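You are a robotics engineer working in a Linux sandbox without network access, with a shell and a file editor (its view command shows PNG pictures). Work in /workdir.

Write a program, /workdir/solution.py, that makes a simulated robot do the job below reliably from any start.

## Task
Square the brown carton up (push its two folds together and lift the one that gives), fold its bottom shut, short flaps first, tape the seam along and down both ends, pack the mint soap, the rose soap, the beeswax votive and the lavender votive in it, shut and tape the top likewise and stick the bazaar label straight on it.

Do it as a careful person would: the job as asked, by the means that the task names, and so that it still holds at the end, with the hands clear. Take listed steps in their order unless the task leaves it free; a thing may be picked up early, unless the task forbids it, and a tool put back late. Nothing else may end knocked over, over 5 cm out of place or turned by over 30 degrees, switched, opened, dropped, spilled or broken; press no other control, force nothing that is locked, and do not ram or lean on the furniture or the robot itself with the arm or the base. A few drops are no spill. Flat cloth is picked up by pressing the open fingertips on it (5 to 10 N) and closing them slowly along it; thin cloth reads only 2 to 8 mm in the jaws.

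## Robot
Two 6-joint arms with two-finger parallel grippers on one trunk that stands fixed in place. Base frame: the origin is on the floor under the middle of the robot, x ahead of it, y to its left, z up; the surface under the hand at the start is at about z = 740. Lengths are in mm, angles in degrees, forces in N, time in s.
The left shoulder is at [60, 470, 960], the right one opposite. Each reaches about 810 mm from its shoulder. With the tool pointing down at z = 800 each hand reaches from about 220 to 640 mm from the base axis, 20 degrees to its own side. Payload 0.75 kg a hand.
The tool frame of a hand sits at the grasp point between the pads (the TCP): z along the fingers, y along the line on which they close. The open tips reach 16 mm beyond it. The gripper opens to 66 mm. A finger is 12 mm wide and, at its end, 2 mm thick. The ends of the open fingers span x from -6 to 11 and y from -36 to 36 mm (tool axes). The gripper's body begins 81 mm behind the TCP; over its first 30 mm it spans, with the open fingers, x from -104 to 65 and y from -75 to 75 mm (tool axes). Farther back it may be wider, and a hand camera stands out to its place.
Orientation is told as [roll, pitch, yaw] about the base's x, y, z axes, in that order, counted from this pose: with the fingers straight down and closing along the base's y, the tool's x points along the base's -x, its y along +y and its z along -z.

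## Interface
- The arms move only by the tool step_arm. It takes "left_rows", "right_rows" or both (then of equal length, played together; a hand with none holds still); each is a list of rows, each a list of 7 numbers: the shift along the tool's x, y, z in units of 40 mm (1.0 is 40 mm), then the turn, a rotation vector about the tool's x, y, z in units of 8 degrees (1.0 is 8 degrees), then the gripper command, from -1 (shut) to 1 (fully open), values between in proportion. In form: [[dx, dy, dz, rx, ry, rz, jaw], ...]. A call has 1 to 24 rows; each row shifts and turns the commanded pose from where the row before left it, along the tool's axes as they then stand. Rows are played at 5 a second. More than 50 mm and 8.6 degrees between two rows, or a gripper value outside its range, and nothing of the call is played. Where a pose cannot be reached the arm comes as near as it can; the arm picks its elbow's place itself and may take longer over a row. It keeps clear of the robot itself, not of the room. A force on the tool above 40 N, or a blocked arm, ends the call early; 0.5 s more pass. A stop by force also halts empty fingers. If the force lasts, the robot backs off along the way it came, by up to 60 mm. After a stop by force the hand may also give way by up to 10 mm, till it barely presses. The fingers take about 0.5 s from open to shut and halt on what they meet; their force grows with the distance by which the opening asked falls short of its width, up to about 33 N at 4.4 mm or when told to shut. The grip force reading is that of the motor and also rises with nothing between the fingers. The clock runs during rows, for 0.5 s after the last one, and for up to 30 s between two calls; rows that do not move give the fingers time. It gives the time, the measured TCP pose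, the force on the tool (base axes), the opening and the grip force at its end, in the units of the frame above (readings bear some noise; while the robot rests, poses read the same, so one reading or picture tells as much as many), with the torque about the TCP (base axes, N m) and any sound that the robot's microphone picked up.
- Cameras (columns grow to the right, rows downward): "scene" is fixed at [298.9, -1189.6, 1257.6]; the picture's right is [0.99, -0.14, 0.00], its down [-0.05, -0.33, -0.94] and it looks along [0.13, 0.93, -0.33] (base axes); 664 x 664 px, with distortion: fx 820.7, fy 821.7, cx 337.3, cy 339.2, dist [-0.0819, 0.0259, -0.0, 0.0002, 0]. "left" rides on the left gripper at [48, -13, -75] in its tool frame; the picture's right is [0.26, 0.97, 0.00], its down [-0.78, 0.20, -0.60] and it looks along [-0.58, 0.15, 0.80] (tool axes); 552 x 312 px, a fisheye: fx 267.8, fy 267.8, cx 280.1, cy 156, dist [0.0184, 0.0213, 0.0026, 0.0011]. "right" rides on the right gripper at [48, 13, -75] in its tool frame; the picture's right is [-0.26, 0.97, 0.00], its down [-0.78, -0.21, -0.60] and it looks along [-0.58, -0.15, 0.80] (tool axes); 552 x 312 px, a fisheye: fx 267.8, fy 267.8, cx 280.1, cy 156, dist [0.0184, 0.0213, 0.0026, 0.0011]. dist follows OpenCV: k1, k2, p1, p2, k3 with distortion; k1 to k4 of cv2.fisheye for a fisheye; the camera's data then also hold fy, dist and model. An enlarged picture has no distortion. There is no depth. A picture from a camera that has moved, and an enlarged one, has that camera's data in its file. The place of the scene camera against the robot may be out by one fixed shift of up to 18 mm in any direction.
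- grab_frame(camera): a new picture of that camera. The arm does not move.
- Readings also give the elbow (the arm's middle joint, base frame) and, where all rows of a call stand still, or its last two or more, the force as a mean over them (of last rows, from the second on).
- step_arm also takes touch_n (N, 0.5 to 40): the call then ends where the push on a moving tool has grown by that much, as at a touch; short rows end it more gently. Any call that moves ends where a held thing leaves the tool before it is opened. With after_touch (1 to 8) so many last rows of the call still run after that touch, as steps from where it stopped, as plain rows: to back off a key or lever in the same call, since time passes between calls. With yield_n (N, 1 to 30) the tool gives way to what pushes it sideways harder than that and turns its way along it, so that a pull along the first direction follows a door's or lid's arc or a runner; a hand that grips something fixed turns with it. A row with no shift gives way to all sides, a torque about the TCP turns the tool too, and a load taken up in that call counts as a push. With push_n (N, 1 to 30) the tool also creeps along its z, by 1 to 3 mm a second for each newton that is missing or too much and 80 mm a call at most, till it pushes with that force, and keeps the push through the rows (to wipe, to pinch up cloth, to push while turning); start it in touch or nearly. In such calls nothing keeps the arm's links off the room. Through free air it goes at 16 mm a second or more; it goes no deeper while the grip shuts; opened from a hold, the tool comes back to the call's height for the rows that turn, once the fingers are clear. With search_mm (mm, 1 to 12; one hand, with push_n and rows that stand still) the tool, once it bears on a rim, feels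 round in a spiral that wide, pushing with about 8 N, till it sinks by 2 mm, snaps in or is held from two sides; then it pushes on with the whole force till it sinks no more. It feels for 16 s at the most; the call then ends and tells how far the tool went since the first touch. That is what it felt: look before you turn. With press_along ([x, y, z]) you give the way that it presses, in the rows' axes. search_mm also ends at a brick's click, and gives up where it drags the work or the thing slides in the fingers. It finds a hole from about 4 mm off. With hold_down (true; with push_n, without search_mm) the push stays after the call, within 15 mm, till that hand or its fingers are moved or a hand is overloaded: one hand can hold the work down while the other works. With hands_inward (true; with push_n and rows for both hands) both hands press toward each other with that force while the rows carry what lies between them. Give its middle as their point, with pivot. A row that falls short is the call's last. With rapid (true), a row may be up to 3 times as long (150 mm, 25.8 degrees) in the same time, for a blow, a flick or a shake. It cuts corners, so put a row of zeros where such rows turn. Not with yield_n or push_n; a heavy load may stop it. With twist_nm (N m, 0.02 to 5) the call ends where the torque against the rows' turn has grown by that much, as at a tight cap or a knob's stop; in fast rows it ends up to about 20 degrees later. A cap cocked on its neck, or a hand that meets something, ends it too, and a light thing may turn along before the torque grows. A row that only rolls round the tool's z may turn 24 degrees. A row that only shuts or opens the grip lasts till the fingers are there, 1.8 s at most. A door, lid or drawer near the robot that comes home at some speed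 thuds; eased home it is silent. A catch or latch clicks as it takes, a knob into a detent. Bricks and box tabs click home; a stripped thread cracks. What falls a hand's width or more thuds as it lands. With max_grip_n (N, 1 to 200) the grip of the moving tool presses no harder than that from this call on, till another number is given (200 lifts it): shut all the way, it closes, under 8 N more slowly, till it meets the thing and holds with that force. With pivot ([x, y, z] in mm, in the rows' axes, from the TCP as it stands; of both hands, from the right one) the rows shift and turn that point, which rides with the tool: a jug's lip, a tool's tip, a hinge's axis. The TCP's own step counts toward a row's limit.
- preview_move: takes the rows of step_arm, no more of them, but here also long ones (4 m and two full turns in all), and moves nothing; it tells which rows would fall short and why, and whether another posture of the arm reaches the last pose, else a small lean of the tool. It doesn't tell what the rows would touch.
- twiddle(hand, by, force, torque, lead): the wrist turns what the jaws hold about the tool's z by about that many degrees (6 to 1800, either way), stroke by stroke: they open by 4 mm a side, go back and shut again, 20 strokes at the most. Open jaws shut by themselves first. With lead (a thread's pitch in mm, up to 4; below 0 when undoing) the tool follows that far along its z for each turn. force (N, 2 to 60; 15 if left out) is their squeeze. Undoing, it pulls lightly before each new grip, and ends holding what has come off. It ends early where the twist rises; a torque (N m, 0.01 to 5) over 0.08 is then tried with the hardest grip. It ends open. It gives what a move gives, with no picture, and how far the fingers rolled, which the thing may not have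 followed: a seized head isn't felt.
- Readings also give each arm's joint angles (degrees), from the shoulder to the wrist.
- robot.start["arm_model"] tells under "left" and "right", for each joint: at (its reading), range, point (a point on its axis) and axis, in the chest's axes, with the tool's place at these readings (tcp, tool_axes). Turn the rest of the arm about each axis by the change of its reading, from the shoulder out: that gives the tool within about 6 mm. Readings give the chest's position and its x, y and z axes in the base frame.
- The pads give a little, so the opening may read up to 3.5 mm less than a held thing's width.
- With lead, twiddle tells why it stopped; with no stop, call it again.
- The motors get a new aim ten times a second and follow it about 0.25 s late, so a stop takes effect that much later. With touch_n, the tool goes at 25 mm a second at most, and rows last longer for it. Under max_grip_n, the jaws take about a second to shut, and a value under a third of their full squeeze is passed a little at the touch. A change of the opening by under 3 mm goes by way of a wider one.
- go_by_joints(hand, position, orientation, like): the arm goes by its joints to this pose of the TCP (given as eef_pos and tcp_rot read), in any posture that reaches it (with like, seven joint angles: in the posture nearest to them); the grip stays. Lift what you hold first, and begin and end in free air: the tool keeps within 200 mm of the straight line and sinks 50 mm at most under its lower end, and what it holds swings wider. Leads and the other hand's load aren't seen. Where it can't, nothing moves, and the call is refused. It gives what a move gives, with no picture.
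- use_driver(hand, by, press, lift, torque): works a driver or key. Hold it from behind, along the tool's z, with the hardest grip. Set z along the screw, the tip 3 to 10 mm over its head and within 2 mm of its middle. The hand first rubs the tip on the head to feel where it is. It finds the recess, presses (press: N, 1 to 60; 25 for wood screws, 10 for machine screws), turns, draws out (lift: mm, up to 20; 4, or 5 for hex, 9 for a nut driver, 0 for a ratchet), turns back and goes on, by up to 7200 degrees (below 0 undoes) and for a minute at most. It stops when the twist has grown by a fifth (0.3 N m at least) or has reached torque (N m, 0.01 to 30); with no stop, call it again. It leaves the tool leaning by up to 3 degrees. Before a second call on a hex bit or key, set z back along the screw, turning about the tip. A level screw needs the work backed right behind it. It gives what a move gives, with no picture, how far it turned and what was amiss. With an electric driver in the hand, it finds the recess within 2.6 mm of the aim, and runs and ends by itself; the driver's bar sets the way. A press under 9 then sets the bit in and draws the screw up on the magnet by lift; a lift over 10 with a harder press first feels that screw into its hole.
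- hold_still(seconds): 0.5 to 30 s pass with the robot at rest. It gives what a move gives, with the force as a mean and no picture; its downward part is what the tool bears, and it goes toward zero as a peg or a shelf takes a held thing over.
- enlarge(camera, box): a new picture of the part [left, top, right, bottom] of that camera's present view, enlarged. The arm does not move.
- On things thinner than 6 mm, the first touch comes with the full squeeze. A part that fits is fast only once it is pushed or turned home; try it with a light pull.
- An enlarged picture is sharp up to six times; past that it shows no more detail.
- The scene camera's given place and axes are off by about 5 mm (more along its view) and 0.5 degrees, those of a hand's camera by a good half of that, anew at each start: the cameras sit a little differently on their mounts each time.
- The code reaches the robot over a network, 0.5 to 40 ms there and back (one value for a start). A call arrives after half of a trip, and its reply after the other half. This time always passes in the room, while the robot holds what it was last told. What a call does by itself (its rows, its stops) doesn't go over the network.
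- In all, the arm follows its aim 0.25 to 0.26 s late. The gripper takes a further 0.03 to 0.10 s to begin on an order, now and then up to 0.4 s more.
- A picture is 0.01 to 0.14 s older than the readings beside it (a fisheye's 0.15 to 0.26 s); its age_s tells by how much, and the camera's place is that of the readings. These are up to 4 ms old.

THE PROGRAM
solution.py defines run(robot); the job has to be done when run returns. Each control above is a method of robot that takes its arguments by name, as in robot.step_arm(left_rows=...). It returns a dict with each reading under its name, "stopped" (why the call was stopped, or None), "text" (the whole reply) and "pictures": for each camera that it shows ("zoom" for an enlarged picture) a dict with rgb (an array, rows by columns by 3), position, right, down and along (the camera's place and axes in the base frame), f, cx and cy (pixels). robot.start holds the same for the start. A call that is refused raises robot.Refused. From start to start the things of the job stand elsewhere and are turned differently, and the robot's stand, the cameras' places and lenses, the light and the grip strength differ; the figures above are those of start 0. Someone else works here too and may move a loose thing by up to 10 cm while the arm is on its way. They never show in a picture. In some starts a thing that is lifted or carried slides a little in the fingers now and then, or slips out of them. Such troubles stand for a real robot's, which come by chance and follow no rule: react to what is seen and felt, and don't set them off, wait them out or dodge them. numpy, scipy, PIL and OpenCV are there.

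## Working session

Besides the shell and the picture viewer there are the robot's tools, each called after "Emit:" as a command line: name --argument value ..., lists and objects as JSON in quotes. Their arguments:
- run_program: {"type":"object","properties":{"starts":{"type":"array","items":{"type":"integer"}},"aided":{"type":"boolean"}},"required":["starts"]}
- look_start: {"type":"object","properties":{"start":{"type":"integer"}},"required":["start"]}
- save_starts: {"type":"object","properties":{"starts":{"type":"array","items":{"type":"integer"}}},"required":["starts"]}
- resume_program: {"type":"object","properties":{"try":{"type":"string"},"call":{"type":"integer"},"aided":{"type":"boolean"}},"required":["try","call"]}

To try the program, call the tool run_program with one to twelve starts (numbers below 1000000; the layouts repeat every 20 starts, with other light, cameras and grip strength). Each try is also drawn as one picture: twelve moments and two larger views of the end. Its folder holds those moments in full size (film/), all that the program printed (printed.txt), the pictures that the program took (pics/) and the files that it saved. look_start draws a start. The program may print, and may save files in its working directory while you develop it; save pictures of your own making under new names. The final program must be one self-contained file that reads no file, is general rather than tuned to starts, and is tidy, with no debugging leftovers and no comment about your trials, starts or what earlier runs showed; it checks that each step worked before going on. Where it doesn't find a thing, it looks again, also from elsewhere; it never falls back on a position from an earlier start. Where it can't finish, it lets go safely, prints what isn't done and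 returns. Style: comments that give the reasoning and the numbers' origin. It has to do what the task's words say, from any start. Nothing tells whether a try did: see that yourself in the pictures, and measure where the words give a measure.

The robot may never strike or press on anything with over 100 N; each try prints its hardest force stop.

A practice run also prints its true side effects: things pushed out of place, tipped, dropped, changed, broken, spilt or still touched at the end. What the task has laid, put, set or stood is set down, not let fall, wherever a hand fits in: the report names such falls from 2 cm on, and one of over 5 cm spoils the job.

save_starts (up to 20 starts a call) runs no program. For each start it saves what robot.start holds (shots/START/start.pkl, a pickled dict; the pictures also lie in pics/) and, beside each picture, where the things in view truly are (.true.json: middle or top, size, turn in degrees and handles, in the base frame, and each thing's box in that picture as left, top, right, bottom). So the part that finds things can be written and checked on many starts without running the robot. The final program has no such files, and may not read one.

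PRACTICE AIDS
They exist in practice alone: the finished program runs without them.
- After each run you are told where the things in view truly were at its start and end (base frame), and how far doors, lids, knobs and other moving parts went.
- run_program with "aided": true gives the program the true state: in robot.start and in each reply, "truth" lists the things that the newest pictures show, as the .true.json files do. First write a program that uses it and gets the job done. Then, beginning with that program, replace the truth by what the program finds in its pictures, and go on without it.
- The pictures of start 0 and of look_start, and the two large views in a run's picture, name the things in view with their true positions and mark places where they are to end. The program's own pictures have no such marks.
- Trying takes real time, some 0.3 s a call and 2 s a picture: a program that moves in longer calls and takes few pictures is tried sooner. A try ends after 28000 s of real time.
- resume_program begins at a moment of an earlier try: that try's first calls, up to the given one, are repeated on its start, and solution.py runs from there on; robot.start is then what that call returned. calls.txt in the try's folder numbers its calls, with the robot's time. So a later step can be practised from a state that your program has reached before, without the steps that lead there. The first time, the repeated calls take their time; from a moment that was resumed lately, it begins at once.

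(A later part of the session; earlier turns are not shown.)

```bash
cd /workdir && cat fin/08open.py
```

```text
# ---------------------------------------------------------------- squaring the carton and standing it up

SEAM = 133.0      # the seam's azimuth at which the right wrist gets the gun over both ends of the carton
OVERBEND = 139.0      # a crease springs back by about 40 %, so the walls are pressed to their stop at 135


def flat_outline(place, margin=0.0):
    return block(level(place, TABLE_Z), place[2], vec(LONG + WIDE, 2 * (HINGES[1] + FLAP), 0) + 2 * margin)


def folds_apart(a, b):
    """How far the flat carton's two folds are from each other at two places."""
    return sum(norm(level(a - b, 0) + (heading(a[2]) - heading(b[2])) * s * (LONG + WIDE) / 2) for s in (1, -1))


def dragged(place, spot, stroke):
    """The flat carton's places as a spot of it is drawn along; friction resists turning as if at 130 mm out."""
    places = [place]
    for _ in range(6):
        lever = np.cross(Z, turn(Z, places[-1][2]) @ spot)
        spin = lever @ stroke / 6 / (130 ** 2 + spot @ spot)
        places.append(places[-1] + stroke / 6 - lever * spin + Z * math.degrees(spin))
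    return places


def fold_arc(left_fold, u, skew):
    """Where the right fold is when the walls stand at that angle."""
    return left_fold + u * (LONG + WIDE * cosd(skew)) + Z * WIDE * sind(skew)


def at_fold(foot, R, height):
    """A leaning hand whose lower fingertip stands on the table, opened till the upper one is that high over foot.

    A flat carton gives only if it is pushed within a millimetre or two of its creases' axes; pushed
    at its boards' outer corners, it locks. The arm is not that exact, but the table and the jaws are.
    """
    across = R[:, 1] * np.sign(R[2, 1])
    span = height / across[2]
    return tip_row(foot + Z * height - across * span / 2, R, max(span - 5, SHUT))      # each tip is 2.5 thick


class Opener(Mover):
    """Turns the flat carton into a tube that stands with its bottom flaps up."""

    @property
    def spot(self):
        """Where both hands reach all round the carton, and far enough on the table to press on it."""
        return vec(max(400, self.edges[0] + 85), -195, 0)

    def squaring_plans(self, place, least):
        """The left and the right hand's ways to square the carton at a place; None if worth less than least."""
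        u, found = heading(place[2]), []
        for skip, offset in product(((), tuple(GOODS)), (0, -25, 25)):
            fold = level(place, TABLE_Z) - u * (LONG + WIDE) / 2 + np.cross(Z, u) * offset
            options = {"left": [], "right": []}
            for lean, roll, yaw in product((32, 27, 37), (90, -90), (0, -15, 15, -30, 30)):
                merit = -abs(yaw) / 5 - abs(lean - 32) / 2 - abs(offset) / 15 - 5 * len(skip) / 4
                # Each hand leans from outside, the left one more in the end, to clear the rising wall.
                R, end = aim(place[2] + yaw, lean, roll), aim(place[2] + yaw, 43, roll)
                options["left"].append(([at_fold(fold - u * 6 + Z * z, R, BOARD) for z in (70, 0)]
                                        + [at_fold(fold + Z * 12, end, BOARD)], merit))
                R, height = aim(place[2] + 180 + yaw, lean, roll), BOARD + WIDE * sind(2)
                options["right"].append(([at_fold(fold + u * (LONG + WIDE + 7) + Z * z, R, height) for z in (70, 0)]
                                         + [at_fold(fold_arc(fold, u, skew), R, height) for skew in (45, 90, OVERBEND)], merit))
            plans = [self.choose(hand, options[hand], 12, ("flat", "carton", *skip), 12) for hand in SIDE]
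            if all(plans) and min(plan.worth for plan in plans) > least:
                found.append(plans)
        return max(found, key=lambda plans: plans[0].worth + plans[1].worth, default=None)

    def standing_plan(self, lying):
        """The right hand's way to pinch the upper bottom flap, let the tube hang from it and stand it on the spot."""
        az, hinge = lying.yaw + 90, lying.hinge(1)
        hang = vec(max(hinge[0] - 18, 350), np.clip(hinge[1], -260, -130), 990)
        goal = self.spot + heading(SEAM - 90) * (WIDE + BOARD) / 2 + Z * (TABLE_Z + 2 * HINGES[1] + FLAP)
        options = []
        for lean, roll, side in product((85, 77, 69), (90, -90), (0, -15, 15, -30, 30)):
            def pose(p, az, lean):
                return Row(p - aim(az, lean)[:, 2] * FLAP / 2, aim(az, lean, roll) @ turn(Y, side))
            # The hand comes in slanting, over the robot's stand. The hanging tube bends the crease by 5 degrees.
            ahead = hinge - heading(az) * 68
            options.append(([pose(ahead + Z * 50, az, 66), pose(ahead - Z * 8, az, 66), pose(hinge, az, lean),
                             pose(hinge + Z * 50, az, lean), pose(hinge + (hang - hinge) * 0.8 + Z * 8, az, 55),
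                             pose(hang, az, -5), pose(goal + Z * 30, SEAM - 90, -5), pose(goal + Z * 2, SEAM - 90, -5),
                             pose(goal + Z * 62, SEAM - 90, 5)],
                            -abs(side) / 5 - (85 - lean) / 4))
        return self.choose("right", options, 60, ("flat", "carton", *GOODS), 15)

    def squaring_place(self):
        """The nearest place for the flat carton at which both hands can square it, and their plans for that."""
        here = self.places["flat carton"]
        others = [vec(*place) for place in product(range(380, 481, 25), range(-320, -139, 20), range(-110, -59, 10))]
        fixed = footprint(self.room["tape gun"] + self.room["label"])
        for place in [here] + sorted(others, key=lambda other: folds_apart(other, here)):
            least = -9 if place is here else 2      # a drag falls short, so it aims at a clearly better place
            if place is not here and apart(fixed, [flat_outline(place)]).min() < 20:
                continue
            left_fold = level(place, 0) - heading(place[2]) * (LONG + WIDE) / 2
            standing = self.standing_plan(Carton.lying(*left_fold[:2], place[2], 80))
            if standing and standing.worth > least and (plans := self.squaring_plans(place, least)):
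                return place, plans
        raise Trouble("there is no place where both hands can square the carton")

    def drag(self, goal, kept_free):
        """One stroke toward the goal with the open fingertips pressed on the flat carton."""
        place, options = self.places["flat carton"], []
        fixed = footprint(self.room["tape gun"] + self.room["label"])
        nearest = min(apart(fixed, [flat_outline(place)]).min(), 12)
        for a, b in product(range(-150, 151, 50), (-40, 0, 40)):      # on the walls, which do not give
            spot = vec(a, b, 0)
            start, end = (level(x, TABLE_Z + 12) + turn(Z, x[2]) @ spot for x in (place, goal))
            for share in (1.15, 0.6):
                stroke = (end - start) * share
                places = dragged(place, spot, stroke)
                if min(apart(fixed, [flat_outline(x)]).min() for x in places) >= nearest - 2:
                    for lean in (5, 20, 35):
                        R = aim(azimuth(start - shoulder("right")), lean)
                        way = [tip_row(tip, R, OPEN) for tip in (start + Z * 50, start, start + stroke)]
                        options.append((way, -folds_apart(places[-1], goal) / 2 - lean / 5, places))
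        plan = self.choose("right", [option[:2] for option in options], OPEN, ("flat", *GOODS))
        if plan is None:
            raise Trouble("the flat carton cannot be drawn nearer")
        places = next(places for way, _, places in options if way is plan.way)
        swept = [flat_outline(x, 10) for x in places]
        for name in self.in_the_way(swept, [plan]):
            self.clear_away(name, swept + kept_free)
        self.park("left")
        _, start, end = self.begin(plan, "drag the carton")
        self.move("right", Row(start.p + Z * 8))
        self.feel("right", -Z, 24, step=2, lag=2)
        z = self.right.at[2]
        self.move("right", Row(level(start.p, z), push=-Z * 7), STAY, Row(level(end.p, z)), STAY,
                  Row(push=NIL), Row(end.p + Z * 50), speed=60)
        self.note("flat carton", places[-1])
        self.find("flat carton", [self.look_at("right", level(self.places["flat carton"], TABLE_Z), 380)])

    def hemmed_in(self):
        """The goods that no hand could take well once the carton stands on its spot."""
        flat = self.room.pop("flat carton")
        self.room["carton"] = Carton.standing(*self.spot[:2], SEAM, 90, 0, -30, 0, -30, 90, 90, 90, 90).boxes()
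        best = {name: next(self.grip_plans(name), [None])[0] for name in GOODS}
        self.room["flat carton"] = flat
        del self.room["carton"]
        return [name for name, plan in best.items() if plan is None or plan.gap < 8]

    def lay_ready(self):
        """Brings the flat carton to where it can be squared, with the goods out of the way; gives the plans."""
        tried = set()
        for _ in range(10):
            place, plans = self.squaring_place()
            behind = unit(level(-plans[0].way[0].R[:, 2], 0))
            kept_free = [block(self.spot, SEAM, (LONG + 70, WIDE + 70, 1)), flat_outline(place, 10),
                         block(plans[0].way[0].p + behind * 50, azimuth(behind), (120, 70, 1))]
            if place is not self.places["flat carton"]:
                self.drag(place, kept_free)
                continue
            for name in self.in_the_way(kept_free[:1], plans):
                self.clear_away(name, kept_free)
            for name in sorted(set(self.hemmed_in()) - tried):
                tried.add(name)
                self.relocate(name, kept_free)
            self.park(*SIDE)
            self.begin(plans[0], "reach the left fold")
            self.begin(plans[1], "reach the right fold")
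            if self.find("flat carton", [self.look(hand) for hand in SIDE]) < 8 and all(
                    norm(self.arms[plan.hand].p - plan.way[0].p) < 1 for plan in plans):
                return plans
        raise Trouble("the flat carton could not be laid ready")

    def push_open(self, left, right, skew):
        """Pushes the right fold toward the left one, which a fingertip stops, and lifts it round its arc."""
        u, L, R = heading(self.places["flat carton"][2]), self.left, self.right
        start = right.way[1].p - u * 7 - fold_arc(NIL, u, 2)
        flat = (right.way[1].p - left.way[1].p) @ u - 9      # between the hands, once both touch
        planted = (left, right) if skew < 6 else (left,)
        self.together({plan.hand: [Row(plan.way[1].p + Z * 12), Row(plan.way[1].p - Z * 3, push=-Z * 3), STAY]
                       for plan in planted}, speed=50)
        touch = R.at[2]
        for arm in (self.arms[plan.hand] for plan in planted):
            self.move(arm.hand, Row(level(arm.p, arm.at[2] - 0.5)))
        if skew < 6:
            for _ in range(6):      # pressed on the table, the fingertip would not slide
                if R.at[2] < touch + 0.6:
                    self.move("right", Row(R.p + Z * 0.8))
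            for _ in range(6):
                before = R.at
                self.move("right", Row(R.p - u * 6, push=-Z * 2 - u * 3), may_stop=True)
                if (R.at - L.at) @ u < flat + 3 and (before - R.at) @ u < 3:
                    break
            start = R.at - fold_arc(NIL, u, 2)
        else:      # a fold that is already up does not lock, and gives way unfelt
            beside = fold_arc(start, u, skew) + (u * cosd(skew / 2) + Z * sind(skew / 2)) * 20
            self.move("right", Row(beside + Z * 40), Row(beside))

        def arc(angle, force):
            """The fingertip stays in the notch between the fold's boards if it presses along the short wall."""
            inward = -u * cosd(angle) - Z * sind(angle)
            return Row(fold_arc(start, u, angle) + inward * min(2, angle / 20), push=inward * force)

        def lift(force, *angles, stay=STAY):
            nonlocal start
            before, way = L.at, [arc(max(angle, skew), force) for angle in angles]
            held = [stay._replace(push=u * 0.8 * force * cosd(angles[-1]))] * len(way)
            stop = self.together({"left": held, "right": way}, may_stop=True)
            start = start + u * min((L.at - before) @ u, 0)      # the carton follows as the left arm gives way
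            return stop

        # The creases need 10 N along the carton to give, up to about 30 degrees, and then less and less.
        if lift(6, 2, 10) or lift(13, 10, 14, 14) or lift(12, 22, 30) or lift(8, 38, 45) or (R.at - L.at) @ u > flat - 30:
            self.together({"left": [Row(push=NIL)], "right": [Row(right.way[1].p + Z * 3, push=NIL)]})
            self.together({plan.hand: [plan.way[0]] for plan in (left, right)})
            return
        lift(6, 52, 60)
        lift(5, 70, 80, stay=Row(L.p + left.way[2].p - left.way[1].p - u * 6, left.way[2].R))
        lift(5, 87, 95)
        self.move("left", Row(push=NIL), Row(L.p - L.R[:, 2] * 50), Row(L.p - u * 110 + Z * 150), speed=120)
        # Past upright, the fingertip's height alone sets the angle.
        there = np.linspace(95, OVERBEND, 6)
        self.move("right", *(arc(angle, 4) for angle in there), STAY, STAY, *(arc(angle, 0) for angle in there[::-1]),
                  Row(arc(90, 0).p + Z * 45), speed=50)

    def see_lying(self, *skews):
        """Finds the tube as it lies on a long wall; gives the place that it would have if it were flat."""
        c = self.carton
        fold = c.wall(3) - c.R[:, 0] * LONG / 2
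        looks = ("right", 30, 50), ("left", -40, 45), ("right", 70, 30)
        if not self.see_tube(Carton.lying, [vec(*fold[:2], c.yaw, skew) for skew in skews], (20, 20, 8, 12), looks):
            raise Trouble("the carton is not seen lying")
        c = self.carton
        return level(c.wall(3) + c.R[:, 0] * WIDE / 2, c.yaw)

    def square(self):
        """Opens the flat carton till it stays nearly square by itself."""
        plans, skew = self.lay_ready(), 2.0
        for _ in range(5):
            place = self.places["flat carton"]
            self.push_open(*plans, skew)
            self.forget("flat carton")
            self.note_carton(Carton.lying(*(place - heading(place[2]) * (LONG + WIDE) / 2)[:2], place[2], 80))
            self.park("left")
            place, skew = self.see_lying(80, 45, 15, 3), self.carton.skew
            if skew > 72:
                return
            self.note("flat carton", place)
            plans = self.squaring_plans(place, -30)
            if plans is None:
                break
            self.park("right")
            for plan in plans:
                rise = Z * WIDE * sind(skew) * (plan.hand == "right")
                self.go(plan.hand, plan.way[0]._replace(p=plan.way[0].p + rise), plan.qs[0])
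        raise Trouble("the carton does not stay square")

    def stand_up(self):
        """Stands the squared tube on the spot, bottom flaps up."""
        for _ in range(3):
            lying = self.carton
            way = self.begin(self.standing_plan(lying), "pinch the carton's flap")
            self.move("right", Row(jaw=60), *way[1:3], speed=100)
            self.move("right", Row(jaw=SHUT), STAY, STAY, max_grip_n=200)
            self.move("right", *way[3:7], speed=100)
            self.move("right", way[7], speed=40)
            self.move("right", Row(jaw=45), STAY, way[8])
            self.note_carton(Carton.standing(*self.spot[:2], SEAM, lying.skew, *[0] * 8))
            try:
                self.see_carton()
                return
            except Trouble:
                self.note_carton(lying)
                self.see_lying(lying.skew)
        raise Trouble("the carton could not be stood up")
```

```bash
cd /workdir && cat fin/09flaps.py
```

```text
# ---------------------------------------------------------------- folding the flaps

# A fingertip's paths as (inward, up) from the crease of a flap that is half over, with the hand's lean.
# PRESSING is for a hand that comes from outside and has to clear the crease, PULLING for one from across the carton.
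PRESSING = [(62, 50, 74), (62, 34, 66), (60, 18, 58), (58, 4, 52)]
PULLING = [(43, 30, 32), (51, 16, 24), (54, 1, 18)]
# Two fingertips press the bent long flaps down along their arcs: (above the seam, opening, force).
SHUTTING = [(100, OPEN, 0), (52, OPEN, 0), (32, OPEN, 6), (18, 52, 13), (6, 42, 20), (2, 40, 26)]
END_LOOKS = ("right", SEAM, 55), ("right", 90, 40), ("right", 40, 30)


def gathering(c, k, along, R, inward):
    """A fingertip's way to push a long flap that leans outward in by so much, and back; that takes under 3 N."""
    outside = 52 * sind(c.folds[k]) / cosd(c.folds[k])
    marks = (outside - 35, 100, 0), (outside - 30, 52, 0), (outside - 4, 52, 0), (inward, 50, 3), (inward, 50, 3), (-25, 55, 0), (-35, 105, 0)
    return [tip_row(c.by_hinge(k, far, up, along), R, SHUT, -c.out(k) * force) for far, up, force in marks]


def pointing(az, direction, roll):
    """Tool axes that are rolled about the level line at az, and then swung to point along direction."""
    axis = np.cross(heading(az), direction)
    return from_rotvec(axis / max(norm(axis), 1e-9) * math.degrees(math.asin(min(1, norm(axis))))) @ aim(az, 90, roll)


def clamping(hand, swing, centre, yaw, roll, lean, gap=0.0, force=10.0):
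    """A shut fingertip on the middle of an end wall, pressing toward the other hand; unless level, it is swung aside."""
    az = yaw + 180 * (hand == "left")
    R = pointing(az, aim(az - swing * (lean < 90), lean)[:, 2], roll)
    return tip_row(centre - heading(az) * (LONG / 2 + BOARD + gap), R, SHUT, heading(az) * force)


class Folder(Opener):
    """Folds the flaps of the standing carton, and shifts it or turns it over."""

    def tip_over(self, k):
        """Lays a finger nearly level on a flap's top edge and drags the flap over; it springs half way back.

        Pushed from the side, the light carton would slide or shear; pressed from above, the table holds it.
        """
        c, hand, options = self.carton, "right" if k else "left", []
        first, force = min(c.folds[k], 40), 10 if k % 2 else 7      # what buckles a flap that wide, and half as much again
        folds = np.linspace(first, 40, int((40 - first) / 10) + 2)
        for along, yaw, flat, roll in product((0,) if k % 2 else (0, -15, 15), range(-30, 31, 10), (88, 81, 74), (0, 180)):
            def mark(inward, up, lean, push=0):
                return tip_row(c.by_hinge(k, inward, up, along), aim(azimuth(-c.out(k)) + yaw, lean, roll), SHUT, -Z * push)

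            def on_edge(fold, lift, push=0):
                # The finger's lower edge begins 6 below its tip, and lies level at a lean of 72.
                ahead = np.interp(fold, (first, max(first, 15) + 0.1, 41), (16, 22, 10))
                return mark(FLAP * sind(fold) + ahead, FLAP * cosd(fold) + 6 + ahead * sind(flat - 72) + lift, flat, push)
            way = [on_edge(first, 35), on_edge(first, 9)] + [on_edge(fold, 0, force) for fold in folds]
            way += [mark(*each, force + more) for each, more in zip(PRESSING, (0, 0, 2, 4))]
            options.append((way, -abs(along) / 10 - abs(yaw) / 5 + (flat - 88) * (2 if first < -8 else 0.5)))
        self.park(*set(SIDE) - {hand})
        way = self.begin(self.choose(hand, options, SHUT, (f"carton flap {k}",), 10), "tip a flap over")
        self.move(hand, way[1])
        self.settle(hand)
        off = self.arms[hand].at[2] - way[2].p[2] if self.feel(hand, -Z, 18, step=2, lag=2) else 0.0
        if not self.move(hand, *(row._replace(p=row.p + Z * off) for row in way[2:-4]), *way[-4:], STAY, speed=35, may_stop=True):
            self.move(hand, *(row._replace(push=NIL) for row in way[-2:-4:-1]))
        self.move(hand, way[-4]._replace(push=NIL), Row(way[-4].p + Z * 55), speed=60)
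        self.park("left")

    def hook_over(self, k):
        """Does as tip_over for a flap that the hand reaches from across the carton; the finger's slope draws it in."""
        c, options = self.carton, []
        first = min(c.folds[k], 40)
        for yaw, slant, roll in product(range(-30, 31, 10), (50, 44), (0, 180)):
            def mark(inward, up, lean, push=0):
                return tip_row(c.by_hinge(k, inward, up), aim(azimuth(c.out(k)) + yaw, lean, roll), SHUT, -Z * push)

            def on_edge(fold, lift, push=0):      # with the fingertip 22 beyond it
                return mark(FLAP * sind(fold) - 22, FLAP * cosd(fold) + 6 - 22 * sind(72 - slant) + lift, slant, push)
            way = [on_edge(first, 45), on_edge(first, 10)]
            way += [on_edge(fold, 0, 8) for fold in np.linspace(first, 48, int((48 - first) / 10) + 2)]
            options.append((way + [mark(*each, push) for each, push in zip(PULLING, (10, 12, 14))], -abs(yaw) / 5 + (slant - 50) / 2))
        self.park("left")
        way = self.begin(self.choose("right", options, SHUT, (f"carton flap {k}", f"carton flap {4 - k}"), 10), "hook a flap over")
        self.move("right", way[1])
        self.move("right", *way[2:], STAY, speed=35)
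        self.move("right", *(row._replace(push=NIL) for row in way[-2:-4:-1]), Row(way[-3].p + Z * 70), speed=60)

    def crease_short(self, k):
        """Squeezes a bent short flap against its own wall. It springs back by 45 %, and so comes to lie level."""
        c, options = self.carton, []
        az, first, r = azimuth(c.out(k)), c.folds[k], 43
        marks = [(r * sind(first) - 3, 80, OPEN), (r * sind(first) - 3, r * cosd(first) + 12, OPEN)]
        marks += [(r * sind(fold), r * cosd(fold) + 2, OPEN) for fold in np.linspace(first, 110, 5)]
        marks += [(33, -28, 45), (21, -37, 26), (9, -40, 10)]      # the inner fingertip, and the opening
        for roll, side, along in product((90, -90), (0, -10, 10), (0, -12, 12)):
            R = aim(az, 0, roll) @ turn(Y, side)
            options.append(([tip_row(c.by_hinge(k, inward - jaw / 2, up, along), R, jaw) for inward, up, jaw in marks],
                            -abs(side) / 10 - abs(along) / 10))
        way = self.begin(self.choose("right", options, OPEN, (f"carton flap {k}", "carton wall")), "crease a short flap")
        self.move("right", *way[1:], STAY, STAY, speed=70)
        self.move("right", *way[-2:-6:-1], Row(way[0].p + Z * 5), speed=70)

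    def fold_short_flaps(self):
        for k in (0, 2):
            for _ in range(6):
                fold = self.carton.folds[k]
                if fold > 84:      # any higher, and the long flaps jam on it
                    break
                if fold < 34:
                    if k and self.carton.yaw % 360 > SEAM + 6:      # the right wrist could not follow
                        self.centre()
                    self.tip_over(k)
                    self.see_carton({k: 45}, {k: 20}, {})
                else:
                    self.crease_short(k)
                    self.see_carton({k: 92}, {k: 68}, {k: 150}, {k: 92, 2 - k: 92}, {})
            if self.carton.folds[k] <= 84:
                raise Trouble("a short flap does not stay down")

    def gather(self):
        """Both hands push the spread long flaps upright against each other."""
        for inward in (16, 26, 34):
            c, pairs = self.carton, []
            if min(c.folds[[1, 3]]) > -9:
                return
            self.park(*SIDE)
            for along in (20, 40):
                options = [(gathering(c, 1, -along, aim(c.yaw - 90 + yaw, lean, roll), inward), -abs(yaw) / 5 - abs(lean - 60) / 2)
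                           for yaw, lean, roll in product((0, -15, 15, 30), (52, 60, 68), (0, 180))]
                right = self.choose("right", options, SHUT, ("carton",))
                options = [(gathering(c, 3, along, aim(c.yaw + 90 + yaw, lean, roll), inward), -yaw / 3 - abs(lean - 60) / 2 - along / 10)
                           for yaw, lean, roll in product(range(25, 70, 10), (52, 60, 68), (0, 180))]
                left = self.choose("left", options, SHUT, ("carton",))
                pairs += [(left, right)] * bool(left and right)
            self.in_step(pairs, "push the long flaps upright")
            self.park("left")
            self.see_carton({1: 5, 3: 5}, {1: 15, 3: -15}, {1: -15, 3: 15})

    def bend_long_flaps(self):
        """Bends both long flaps till they stay so far over that two fingertips can press them down together."""
        self.gather()
        for k, bend in ((1, self.tip_over), (3, self.hook_over)):
            for _ in range(3):
                if self.carton.folds[k] < 40:
                    if norm((self.carton.p - self.spot)[:2]) > 55 or abs(wrap(self.carton.yaw - SEAM)) > 20:
                        self.centre()
                    bend(k)
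                    self.see_carton({k: 46}, {k: 20}, {})

    def in_step(self, pairs, what):
        """Plays the best pair of the two hands' plans."""
        plans = max(pairs, key=lambda pair: pair[0].worth + pair[1].worth, default=[None])
        self.together({hand: self.begin(plan, what)[1:] for hand, plan in zip(SIDE, plans)}, speed=35)

    def shut_long_flaps(self):
        """Shuts both long flaps; the left hand stays to hold them down, with a fingertip on either side of the seam."""
        for _ in range(3):
            self.bend_long_flaps()
            if min(self.carton.folds[[1, 3]]) > 33:
                self.centre()
                c = self.carton
                options = [([tip_row(c.top + c.out(0) * 50 + Z * up, aim(c.yaw + 180 - yaw, lean, roll), jaw, -Z * force)
                             for up, jaw, force in SHUTTING], -abs(yaw - 10) / 3 - abs(lean - 55) / 3 + roll / 90)
                           for yaw, lean, roll in product((0, 10, 20), (45, 55, 65), (0, 180))]
                way = self.begin(self.choose("left", options, OPEN, ("carton",), other=self.other("left")), "shut the long flaps")
                self.move("left", *way[1:], STAY, speed=30)
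                if min(self.see_carton({1: 90, 3: 90}, {1: 90, 3: 55}, {1: 55, 3: 90}, looks=END_LOOKS).folds[[1, 3]]) > 78:
                    return
                self.let_up("left")
                self.park("left")
                self.see_carton({1: 46, 3: 46})
        raise Trouble("the long flaps could not be shut")

    def let_up(self, *hands):
        for hand in hands:
            if self.arms[hand].push.any():
                self.move(hand, Row(push=NIL), Row(self.arms[hand].p + Z * 70), speed=80)

    def clamp_plans(self, ways, what):
        """Both hands' plans, the best pair of those that ways(hand, sense, swing, roll) gives for either sense."""
        # The right wrist cannot point along the seam, and the left one has to keep off the robot's stand.
        swings = {"left": (0, 15, 30), "right": (33,)}
        pairs = [[self.choose(hand, [(ways(hand, sense, swing, roll), -swing / 2)
                                     for swing, roll in product(swings[hand], range(-180, 180, 30))], SHUT, ("carton",), 30)
                  for hand in SIDE] for sense in (1, -1)]
        pairs = [pair for pair in pairs if all(pair)]
        if not pairs:
            raise Trouble(f"no way is found to {what}")
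        self.park(*SIDE)
        return {plan.hand: self.begin(plan, what) for plan in max(pairs, key=lambda pair: min(plan.worth for plan in pair))}

    def carry(self, over):
        """Takes the carton between two fingertips and slides it to the spot; with over, turns it over on the way."""
        c = self.carton
        grasp = level(c.p, c.p[2] - 34 if over else c.p[2] + 5)      # by its centre of mass
        goal = level(self.spot, TABLE_Z + c.top[2] - grasp[2] + 1 if over else grasp[2])

        def way(hand, sense, swing, roll):
            lean, end = 72 if hand == "left" else 60, roll + 180 * sense * SIDE[hand] * over
            marks = [(grasp + Z * 60, c.yaw, roll, lean, 35, 0), (grasp, c.yaw, roll, lean, 25, 0),
                     (grasp, c.yaw, roll, lean, 0, 0), (grasp, c.yaw, roll, lean, 0, 10 if over else 6)]
            if over:      # in the air, the tips point at each other and roll as one
                marks += [(grasp + Z * 50, c.yaw, roll, lean)] + [(vec(415, -170, 945), 95, each, 90) for each in np.linspace(roll, end, 7)]
                marks += [(goal + Z * 50, SEAM, end, lean)]
            marks += [(goal, SEAM, end, lean, 0, 10 if over else 6), (goal, SEAM, end, lean, 0, 0),
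                      (goal, SEAM, end, lean, 25, 0), (goal + Z * 80, SEAM, end, lean, 35, 0)]
            return [clamping(hand, swing, *mark) for mark in marks]

        ways = self.clamp_plans(way, "turn the carton over" if over else "shift the carton")
        self.together({hand: each[1:] for hand, each in ways.items()})
        folds = np.roll(c.folds, 4) if over else c.folds
        self.note_carton(Carton.standing(*goal[:2], SEAM, 180 - c.skew if over else c.skew, *folds))
        self.park("left")
        self.see_carton()

    def centre(self):
        """Brings the carton back to where the gun reaches both of its ends."""
        for _ in range(4):
            off = self.carton.p - self.spot
            if abs(off[0]) < 16 and abs(off[1]) < 22 and abs(wrap(self.carton.yaw - SEAM)) < 6:
                return
            self.carry(False)
        raise Trouble("the carton could not be brought to its spot")
```

```bash
cd /workdir && cat fin/10tape.py fin/11pack.py
```

```text
# ---------------------------------------------------------------- taping

GUN_Z = 769.0      # the middle of the lying gun, about which the next two points are given
GRIP, ROLLER = vec(-48, -17.3, -5), vec(141.5, -50.5, 0)
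GUN_LEAN, GUN_DROOP = 42.0, 11.0      # lifted, the gun sinks between the pads till its handle meets the palm
GUN_SAG = vec(0, -0.35, -0.2, 0, 0, 0)
GUN_BALLS = np.array([(36, 9, 0, 58), (135, -45, 0, 32), (95, -25, 0, 32), (-140, -17, 0, 20), (-100, -17, 0, 20)], float)

# The roller's way as (along the seam, above the top, the gun's tilt, forces along and down); its radius is 12.
# Tape sticks only to a wall that the roller meets first, and the blade clears the far corner only from -60 on.
END_WALL, TAPE_DOWN = LONG / 2 + BOARD, 52.0      # the leaflet shows the tape half way down the ends
STRIP_START = [(-150, 20, 15), (-145, -TAPE_DOWN, 15), (-122, -TAPE_DOWN, 15), (-122, -10, 12)]
STRIP_MIDDLE = [(-50, 5, -8, 1, 4), (0, 5, -15, 1, 4), (102, 5, -15, 1, 4), (100, 6, -60, 0, 2)]
STRIP_END = [(122, -8, -62), (122, -TAPE_DOWN, -62), (152, -TAPE_DOWN, -60), (160, 30, -52), (140, 70, -40)]


def gun_way(place):
    """The right hand's way to the lying gun's handle, from behind, and up with it."""
    p, R = level(place, GUN_Z) + turn(Z, place[2]) @ GRIP, aim(place[2], GUN_LEAN, 180)
    return [Row(p - R[:, 2] * 70 + Z * 30, R, 50), Row(p - R[:, 2] * 40, R), Row(p, R), Row(p + Z * 75, R)]


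def gun_in_hand(x):
    """The gun's middle and axes in the tool's frame, from the grip's place on it and the tool's turns against it."""
    axes = (from_rotvec(vec(x[4], 0, x[5])) @ aim(0, x[3], 180)).T
    return -axes @ x[:3], axes


class Taper(Folder):
    """Works the tape gun with the right hand."""

    def __init__(self, robot):
        super().__init__(robot)
        self.gun, self.gun_place = gun_in_hand(vec(*GRIP, GUN_LEAN + GUN_DROOP, 0, 0)), None

    def see_gun_in_hand(self):
        """Measures how the gun sits in the fingers; tells whether it is there."""
        arm, view = self.right, self.look("right")

        def model(x):
            p, R = gun_in_hand(x)
            p, R = arm.at + arm.axes @ (p - R @ Z * GUN_Z), arm.axes @ R
            return [(view, colour, moved(boxes, p, R), moved(screens, p, R)) for colour, boxes, screens in KINDS["tape gun"].parts]

        found = fit(model, (*GRIP, GUN_LEAN + GUN_DROOP, 0, 0), (8, 1, 4, 6, 2, 2))
        self.gun = p, R = gun_in_hand(found.x)
        arm.load = np.column_stack([p + GUN_BALLS[:, :3] @ R.T, GUN_BALLS[:, 3]])
        return 16 < arm.opening < 28 and found.count > 20

    def take_gun(self):
        for _ in range(4):
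            self.find("tape gun")
            place = self.places["tape gun"]
            self.begin(self.choose("right", [(gun_way(place), 0)], 50, ("tape gun",)), "grip the tape gun")
            if self.find("tape gun", [self.look("right")]) > 12 or norm(self.right.p - gun_way(place)[0].p) > 1:
                continue
            way = gun_way(self.places["tape gun"])
            self.move("right", way[1], speed=80)
            self.settle("right")
            self.move("right", way[2], speed=80)
            self.move("right", Row(jaw=SHUT), STAY, STAY, STAY, max_grip_n=200)
            if 16 < self.right.opening < 28:      # the handle is 22 thick
                self.right.bias = self.right.bias + GUN_SAG
                if not self.move("right", way[3], STAY, speed=80, may_stop=True) and self.see_gun_in_hand():
                    self.gun_place = self.places["tape gun"] if self.gun_place is None else self.gun_place
                    self.forget("tape gun")
                    return
                self.move("right", way[2])
                self.drop_gun()
            self.move("right", Row(jaw=50), STAY, *way[1::-1])
        raise Trouble("the tape gun could not be taken")

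    def drop_gun(self):
        self.right.bias, self.right.load = self.right.bias - GUN_SAG, NO_LOAD

    def put_gun(self):
        """Lays the gun where it was. Its nose lands first, and it turns level between the pads."""
        p, R = self.gun
        grip = -R.T @ p
        way = gun_way(self.gun_place + level(turn(Z, self.gun_place[2]) @ (grip - GRIP), 0))
        down = way[2].p + Z * (grip - GRIP)[2]
        self.begin(self.choose("right", [([way[3]], 0)], 22), "lay the tape gun down")
        self.move("right", Row(down + Z * 9), speed=60)
        self.feel("right", -Z, 21, lag=2)
        self.move("right", Row(jaw=50), STAY, STAY)
        self.drop_gun()
        self.move("right", Row(self.right.p + Z * 6), *way[1::-1], speed=80)
        self.note("tape gun", self.gun_place)
        self.find("tape gun", [self.look("right")])

    def rolling(self, along, up, tilt, push_along=0.0, push_down=0.0):
        """The tool's pose for a mark of the roller's way."""
        e, (p, R) = self.carton.out(1) @ turn(Z, 90), self.gun
        nose, back = e * sind(tilt) - Z * cosd(tilt), -e * cosd(tilt) - Z * sind(tilt)
        axes = np.column_stack([nose, back, np.cross(nose, back)]) @ R.T
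        return Row(self.carton.top + e * along + Z * up - axes @ (p + R @ ROLLER), axes, SHUT, e * push_along - Z * push_down)

    def roll(self, *marks, speed=50.0):
        """Takes the roller through the marks, and gives its place as (along, across, up)."""
        way = []
        for a, b in zip([self.mark, *marks], marks):
            # The gun turns about its roller, which straight legs of the tool follow only if they are short.
            a, b = (np.pad(vec(*mark), (0, 5 - len(mark))) for mark in (a, b))
            way += [self.rolling(*mark) for mark in np.linspace(a, b, int(abs(a[2] - b[2]) / 6) + 2)[1:]]
        self.move("right", *way, speed=speed)
        self.mark, (p, R) = marks[-1], self.gun
        return (self.right.at + self.right.axes @ (p + R @ ROLLER) - self.carton.top) @ self.carton.R

    def press_wall(self, mark, opening):
        """Presses the roller on an end wall till the handle prises the jaws 2 mm apart; gives the push for that.

        The tape needs about 4 N. The force reading cannot tell that, but the grip gives way at about 5.
        """
        for force in np.arange(3, 15, 1.25) * -np.sign(mark[0]):
            self.roll((*mark, force), (*mark, force), speed=30)
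            if self.right.opening > opening + 1.8:
                break
        return force

    def holding_plan(self, strip):
        """The left hand's way to press the carton down behind the roller, clear of the gun at the far wall."""
        c = self.carton
        points, radii = arm_balls("right", strip.qs[-len(strip.qs) // 3::2], self.right.balls(22))
        other = points.reshape(-1, 3), np.tile(radii, len(points))
        options = []
        for along, yaw, lean, roll in product((35, 15, -5), range(0, 60, 10), (45, 55, 65), (180, 0)):
            R = aim(c.yaw + 90 + yaw, lean, roll)
            options.append(([tip_row(c.by_hinge(3, inward, up, along), R, SHUT, -Z * force)
                             for inward, up, force in ((-20, 60, 0), (58, 25, 0), (58, 3, 0), (58, 3, 13))], along / 10))
        return self.choose("left", options, SHUT, ("carton",), other=other)

    def seal(self):
        """Shuts the long flaps and tapes them; a strip that broke off is covered by a whole one."""
        for _ in range(3):
            self.shut_long_flaps()
            self.take_gun()
            whole = self.lay_strip()
            self.put_gun()
            self.park("left")
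            folds = self.see_carton({}, {1: 45, 3: 45}, looks=END_LOOKS).folds
            if whole and min(folds[1], folds[3]) > 78:
                return
        raise Trouble("the tape does not go on in one piece")

    def lay_strip(self):
        """Lays tape from the near end wall over the seam and down the far one, while the left hand holds the carton.

        Tells whether it went on in one piece: it rips off the roll every 30 mm, and snaps where it ends.
        """
        marks = STRIP_START + STRIP_MIDDLE + STRIP_END
        plan = self.choose("right", [([self.rolling(*mark) for mark in marks], 0)], 22, ("carton",))
        self.begin(plan, "run the tape gun over the carton")
        hold = self.holding_plan(plan)
        if hold is None or not self.see_gun_in_hand():
            raise Trouble("the tape cannot be laid")
        self.heard, self.mark = "", STRIP_START[0]
        self.roll(STRIP_START[1], speed=80)
        self.settle("right")
        opening = self.right.opening
        force = self.press_wall(STRIP_START[2], opening)
        wall = self.roll((*STRIP_START[3], force), speed=30)[0]
        # Pressed on the wall, the roller jumps forward as it tops the corner. It is set down close to that.
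        for up in range(-6, 25, 3):
            if self.roll((STRIP_START[3][0], up, 10, force))[0] > wall + 14:
                break
        near = self.heard.count("rip")
        self.roll((-98, up, 8), (-98, 5, 5, 0, 4), (-96, 5, 5, 0, 4), speed=25)
        self.roll(*STRIP_MIDDLE[:2])
        # Half the strip holds the flaps while the left hand moves round behind the roller.
        self.move("left", Row(push=NIL), Row(self.left.p + Z * 30), speed=80)
        self.go("left", hold.way[0], hold.qs[0])
        self.roll(*STRIP_MIDDLE[2:])
        self.move("left", *hold.way[1:], STAY)
        top = self.roll((104, 6, -60, 1, 2))[2]
        for along in range(108, 150, 4):
            if top - self.roll((along, 6, -60, 1, 2))[2] > 5:
                break
        # The roller has dropped off the corner. The tape bridges the gap only if the wall is met close below that.
        up = -8
        self.roll((along, up, -62))
        force, so_far = self.press_wall((122, up, -62), opening), self.heard.count("rip")
        self.roll((122, up + 8 - TAPE_DOWN, -62, force), speed=20)
        whole = near > 0 and self.heard.count("rip") > so_far and "snap" not in self.heard
        self.roll(*STRIP_END[2:], speed=60)
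        if self.heard.rfind("snap") <= self.heard.rfind("rip"):      # the carton is not let go while it hangs on the tape
            self.roll((120, 130, -30), speed=60)
        self.move("left", Row(push=NIL), *hold.way[1::-1], speed=80)
        return whole


# ---------------------------------------------------------------- packing

FLOOR = 2 * BOARD      # the carton's floor over the table
FLARE = -18.0          # the gripper's bracket needs the long flaps to lean out by this much
# Places (along, across) from the carton's middle. They leave a finger's room between the goods,
# and keep them clear of the short flaps as those are creased.
SLOTS = {"mint soap": (35, 30), "rose soap": (-35, -30), "beeswax votive": (-25, 43), "lavender votive": (25, -43)}


def spreading(c, k, along, R, jaw, r):
    """The fingertips' way to bend a long flap outward, r from its crease, which resists with 200 to 450 N mm."""
    way = [tip_row(c.by_hinge(k, 22, up, along), R, jaw, NIL) for up in (110, r)]
    for fold, moment in (0, 0), (-8, 200), (-20, 290), (-35, 380), (-48, 450), (-48, 450), (-32, 150), (-15, 0):
        normal = c.out(k) * cosd(fold) + Z * sind(fold)
        way.append(tip_row(c.on_flap(k, fold, r, along) - normal * 5, R, jaw, normal * moment / r))
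    return way + [tip_row(c.by_hinge(k, 8, up, along), R, jaw, NIL) for up in (60, 110)]


class Packer(Taper):
    """Turns the carton upright and fills it."""

    def spread(self):
        """Both hands bend the long flaps outward against each other."""
        for _ in range(3):
            c, pairs = self.carton, []
            if max(c.folds[1], c.folds[3]) < FLARE:
                break
            self.park(*SIDE)
            for along in (25, 45, 65):
                # The left fingertip pulls between the two right ones, so that the light carton cannot spin away.
                options = [(spreading(c, 1, -along, aim(c.yaw + 90, lean, roll), OPEN, 60), 0) for lean, roll in product((-7, 0, 10), (0, 180))]
                right = self.choose("right", options, OPEN, ("carton flap 1",), 15)
                if right:
                    points, radii = arm_balls("right", right.qs[3], self.right.balls(OPEN))
                    axes = [aim(*way) for way in product(range(0, 360, 20), (10, 25, 40, 50), (0, 90, -90, 180))]
                    options = [(spreading(c, 3, along, R, SHUT, 50), -along / 10) for R in axes if R[:, 2] @ c.out(3) > -0.12]
                    left = self.choose("left", options, SHUT, ("carton flap 3",), 15, (points[0], radii))
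                    pairs += [(left, right)] * bool(left)
            self.in_step(pairs, "spread the long flaps")
            self.park("left")
            self.see_carton({1: -25, 3: -25}, {1: -10, 3: -10})
        if max(self.carton.folds[1], self.carton.folds[3]) > FLARE + 6:
            raise Trouble("the long flaps do not stay spread")
        self.centre()

    def packing_plan(self, name, grip):
        """The right hand's way into the carton, pointing across it and a little toward the nearest corner."""
        c, (along, across), options = self.carton, SLOTS[name], []
        spot = c.p + c.out(0) * along + c.out(3) * across
        for yaw in (6, 12, 18, 26) if is_soap(name) else (5, 15, 25, 35):
            place = vec(*spot[:2], c.yaw - 90 * np.sign(across) + yaw * np.sign(along * across) - grip.turn)
            options.append(([holding(name, place, grip, 180), holding(name, place, grip, FLOOR)], -yaw / 10, place))
        load, self.right.load = self.right.load, NO_LOAD      # the good itself is meant to come close
        plan = self.choose("right", [option[:2] for option in options], 57, ("table",))
        self.right.load = load
        return plan, plan and next(place for way, _, place in options if way is plan.way)

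    def see_packed(self, name, place):
        """Tells whether a good shows in the carton near that place."""
        for toward in (None, self.carton.yaw, self.carton.yaw - 90):
            view = self.look("right") if toward is None else self.look_at("right", level(place, TABLE_Z), 330, toward, 12)
            found = fit(lambda x: seen_parts([view], {**self.places, name: np.r_[x, FLOOR]}, [name], self.carton.boxes()),
                        place, (15, 15, 15), (16, 10, 6, 4, 3))
            if sound(found):
                self.note(name, np.r_[found.x, FLOOR])
                return True
        return False

    def pack(self, name):
        round_carton = [block(self.carton.p, self.carton.yaw, (LONG + 30, WIDE + 70, 1))]
        for _ in range(6):
            plan, grip = self.grip_plan("right", name, PACKING_LEANS)
            if plan is None:
                self.clear_away(name, round_carton, True)
            elif self.take(name, plan, grip):
                plan, place = self.packing_plan(name, grip)
                self.put(name, plan)
                if self.see_packed(name, place):
                    self.see_carton()
                    return
                self.note(name, place)
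                self.find(name)
        raise Trouble(f"the {name} could not be packed")
```

```bash
cd /workdir && cat fin/12label.py fin/13job.py
```

```text
# ---------------------------------------------------------------- the label

LABEL_Z, LABEL_LONG, LABEL_LEAN = 815.0, 114.0, 70.0
LABEL_ASIDE = 25.0      # the leaflet shows it lengthwise, a little to one side of the seam
LABEL_BITE = 16.0       # how far over its edge the fingertips go


def peeling(place, R):
    """The way to pinch the label's free edge and to peel it up and back off its feeder."""
    d = heading(place[2])
    edge = level(place, LABEL_Z) - d * LABEL_LONG / 2
    marks = (-50, 40), (-15, 0), (LABEL_BITE, 0), (6, 15), (-20, 60), (-60, 130)
    return [tip_row(edge + d * along + Z * up, R) for along, up in marks]


class Labeller(Packer):
    """The left hand lays the label on; the right one rubs it down."""

    def on_top(self, along, up):
        return self.carton.top + self.carton.R @ vec(along, -LABEL_ASIDE, up)

    def label_plans(self):
        """(peeling, laying, the tool's axes against the label); a far label is pinched at a slant."""
        place, found = self.places["label"], []
        for roll, side in product((90, -90), range(-40, 41, 10)):
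            R = aim(0, LABEL_LEAN, roll) @ turn(Y, side)
            # The label hangs down by 35 degrees, so its far end lands first, and the rest is rolled on.
            laying = [tip_row(self.on_top(along, up), turn(Z, self.carton.yaw + 180) @ R)
                      for along, up in ((30, 120), (30, 60), (37, 35), (43, 12), (70, 16), (95, 55))]
            plans = [self.choose("left", [(peeling(place, turn(Z, place[2]) @ R), -abs(side) / 4)], 36, ("label",), 12),
                     self.choose("left", [(laying, -abs(side) / 4)], 16, ("carton",), 12)]
            if all(plans):
                found.append((*plans, R))
        if not found:
            raise Trouble("the left hand does not reach the label")
        return max(found, key=lambda each: min(each[0].worth, each[1].worth))

    def take_label(self):
        """Peels the label off; gives the plan for laying it."""
        self.park("right")
        for _ in range(3):
            self.find("label")
            peel, laying, R = self.label_plans()
            self.go("left", peel.way[0]._replace(jaw=36), peel.qs[0])
            if self.find("label", [self.look("left")]) > 12 or norm(self.left.p - peel.way[0].p) > 1:
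                continue
            way = peeling(self.places["label"], turn(Z, self.places["label"][2]) @ R)
            self.move("left", way[1])
            self.settle("left")
            self.move("left", way[2], Row(jaw=SHUT), STAY, STAY, STAY, max_grip_n=200)
            self.move("left", *way[3:], speed=40)
            self.look("left")
            self.left.load = np.array([[*(Z * 16 + R.T @ vec(cosd(35), 0, -sind(35)) * far), 45] for far in (25, 55, 85)])
            return laying
        raise Trouble("the label could not be taken")

    def rubbing_plan(self):
        options = [([tip_row(self.on_top(along, up), aim(self.carton.yaw + yaw, lean, roll), 44)
                     for along, up in ((-12, 70), (-12, 0), (-52, 0))], -abs(yaw) / 3)
                   for yaw, lean, roll in product((0, -15, -30), (15, 25, 35), (0, 180))]
        return self.choose("right", options, 44, ("carton",), other=self.other("right"))

    def stick_label(self):
        way = self.begin(self.take_label(), "lay the label on")
        self.move("left", way[1], speed=50)
        self.settle("left")
        self.move("left", *way[2:4], speed=40)
        self.left.load = NO_LOAD
        above, down, _ = self.begin(self.rubbing_plan(), "rub the label down")
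        self.move("right", Row(down.p + Z * 12), down, Row(push=-Z * 7), STAY, speed=50)
        # The lower finger is glued to the label, and comes off only while that is held down.
        self.move("left", Row(jaw=16), STAY, STAY, *way[4:], speed=30)
        self.park("left")
        e = self.carton.R[:, 0]
        for end in (64, -42):
            self.move("right", Row(down.p + Z * 10), down, Row(push=-Z * 6), Row(down.p + e * end), STAY,
                      Row(push=NIL), Row(down.p + e * end + Z * 30), speed=40)
        self.move("right", Row(above.p))
        self.see_carton()


# ---------------------------------------------------------------- the job

class Job(Labeller):
    def steps(self):
        """The job's steps in their order. Each begins from what is seen, and so may be begun again."""
        return [("look the table over", self.survey),
                ("square the carton", self.square),
                ("stand it on end", self.stand_up),
                ("fold the bottom's short flaps", self.fold_short_flaps),
                ("shut and tape the bottom", self.seal),
                ("turn the carton over", self.turn_over),
                ("spread the top's long flaps", self.spread),
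                *((f"pack the {name}", lambda name=name: self.pack(name)) for name in SLOTS),
                ("fold the top's short flaps", self.fold_short_flaps),
                ("shut and tape the top", self.seal),
                ("stick the label on", self.stick_label),
                ("draw the hands back", lambda: self.park(*SIDE))]

    def turn_over(self):
        for _ in range(3):
            if self.carton.folds[5] > 45:
                return
            self.centre()
            self.carry(True)
        raise Trouble("the carton is not turned over")

    def let_go(self):
        """Lifts the hands off what they touch, sets down what they hold, and draws them back."""
        for hand, arm in reversed(self.arms.items()):      # the gun's tape tears while the left hand still presses
            if not self.parked(hand):
                arm.restart(*arm.neutral())
                self.move(hand, Row(arm.p + Z * np.clip(TABLE_Z + 330 - arm.p[2], 0, 110)), may_stop=True)
        if self.held == "tape gun":
            self.put_gun()
        elif self.held in GOODS:
            self.put_aside()
        self.park(*SIDE)

    def look_again(self):
        """Finds the carton and the loose things as a mishap has left them."""
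        for name in self.places:
            if len(self.places[name]) == 3:
                self.find(name)
        if self.carton and self.carton.R[2, 2] > 0.9:
            self.see_carton({}, {1: 46, 3: 46})

    def attempt(self, step):
        """Does a step, and after a mishap begins it again, twice at the most."""
        for again in (True, True, False):
            try:
                return step()
            except Trouble:
                if not again:
                    raise
                self.let_go()
                self.look_again()


def run(robot):
    job = Job(robot)
    steps = job.steps()
    try:
        while steps:
            job.attempt(steps[0][1])
            steps.pop(0)
    except Trouble as trouble:
        print(f"Stopped, because {trouble}. Not done: {'; '.join(what for what, _ in steps)}.")
        try:
            job.let_go()
        except Trouble as trouble:
            print(f"The hands stay where they are, because {trouble}.")
    else:
        print("The carton is packed, taped and labelled.")
```

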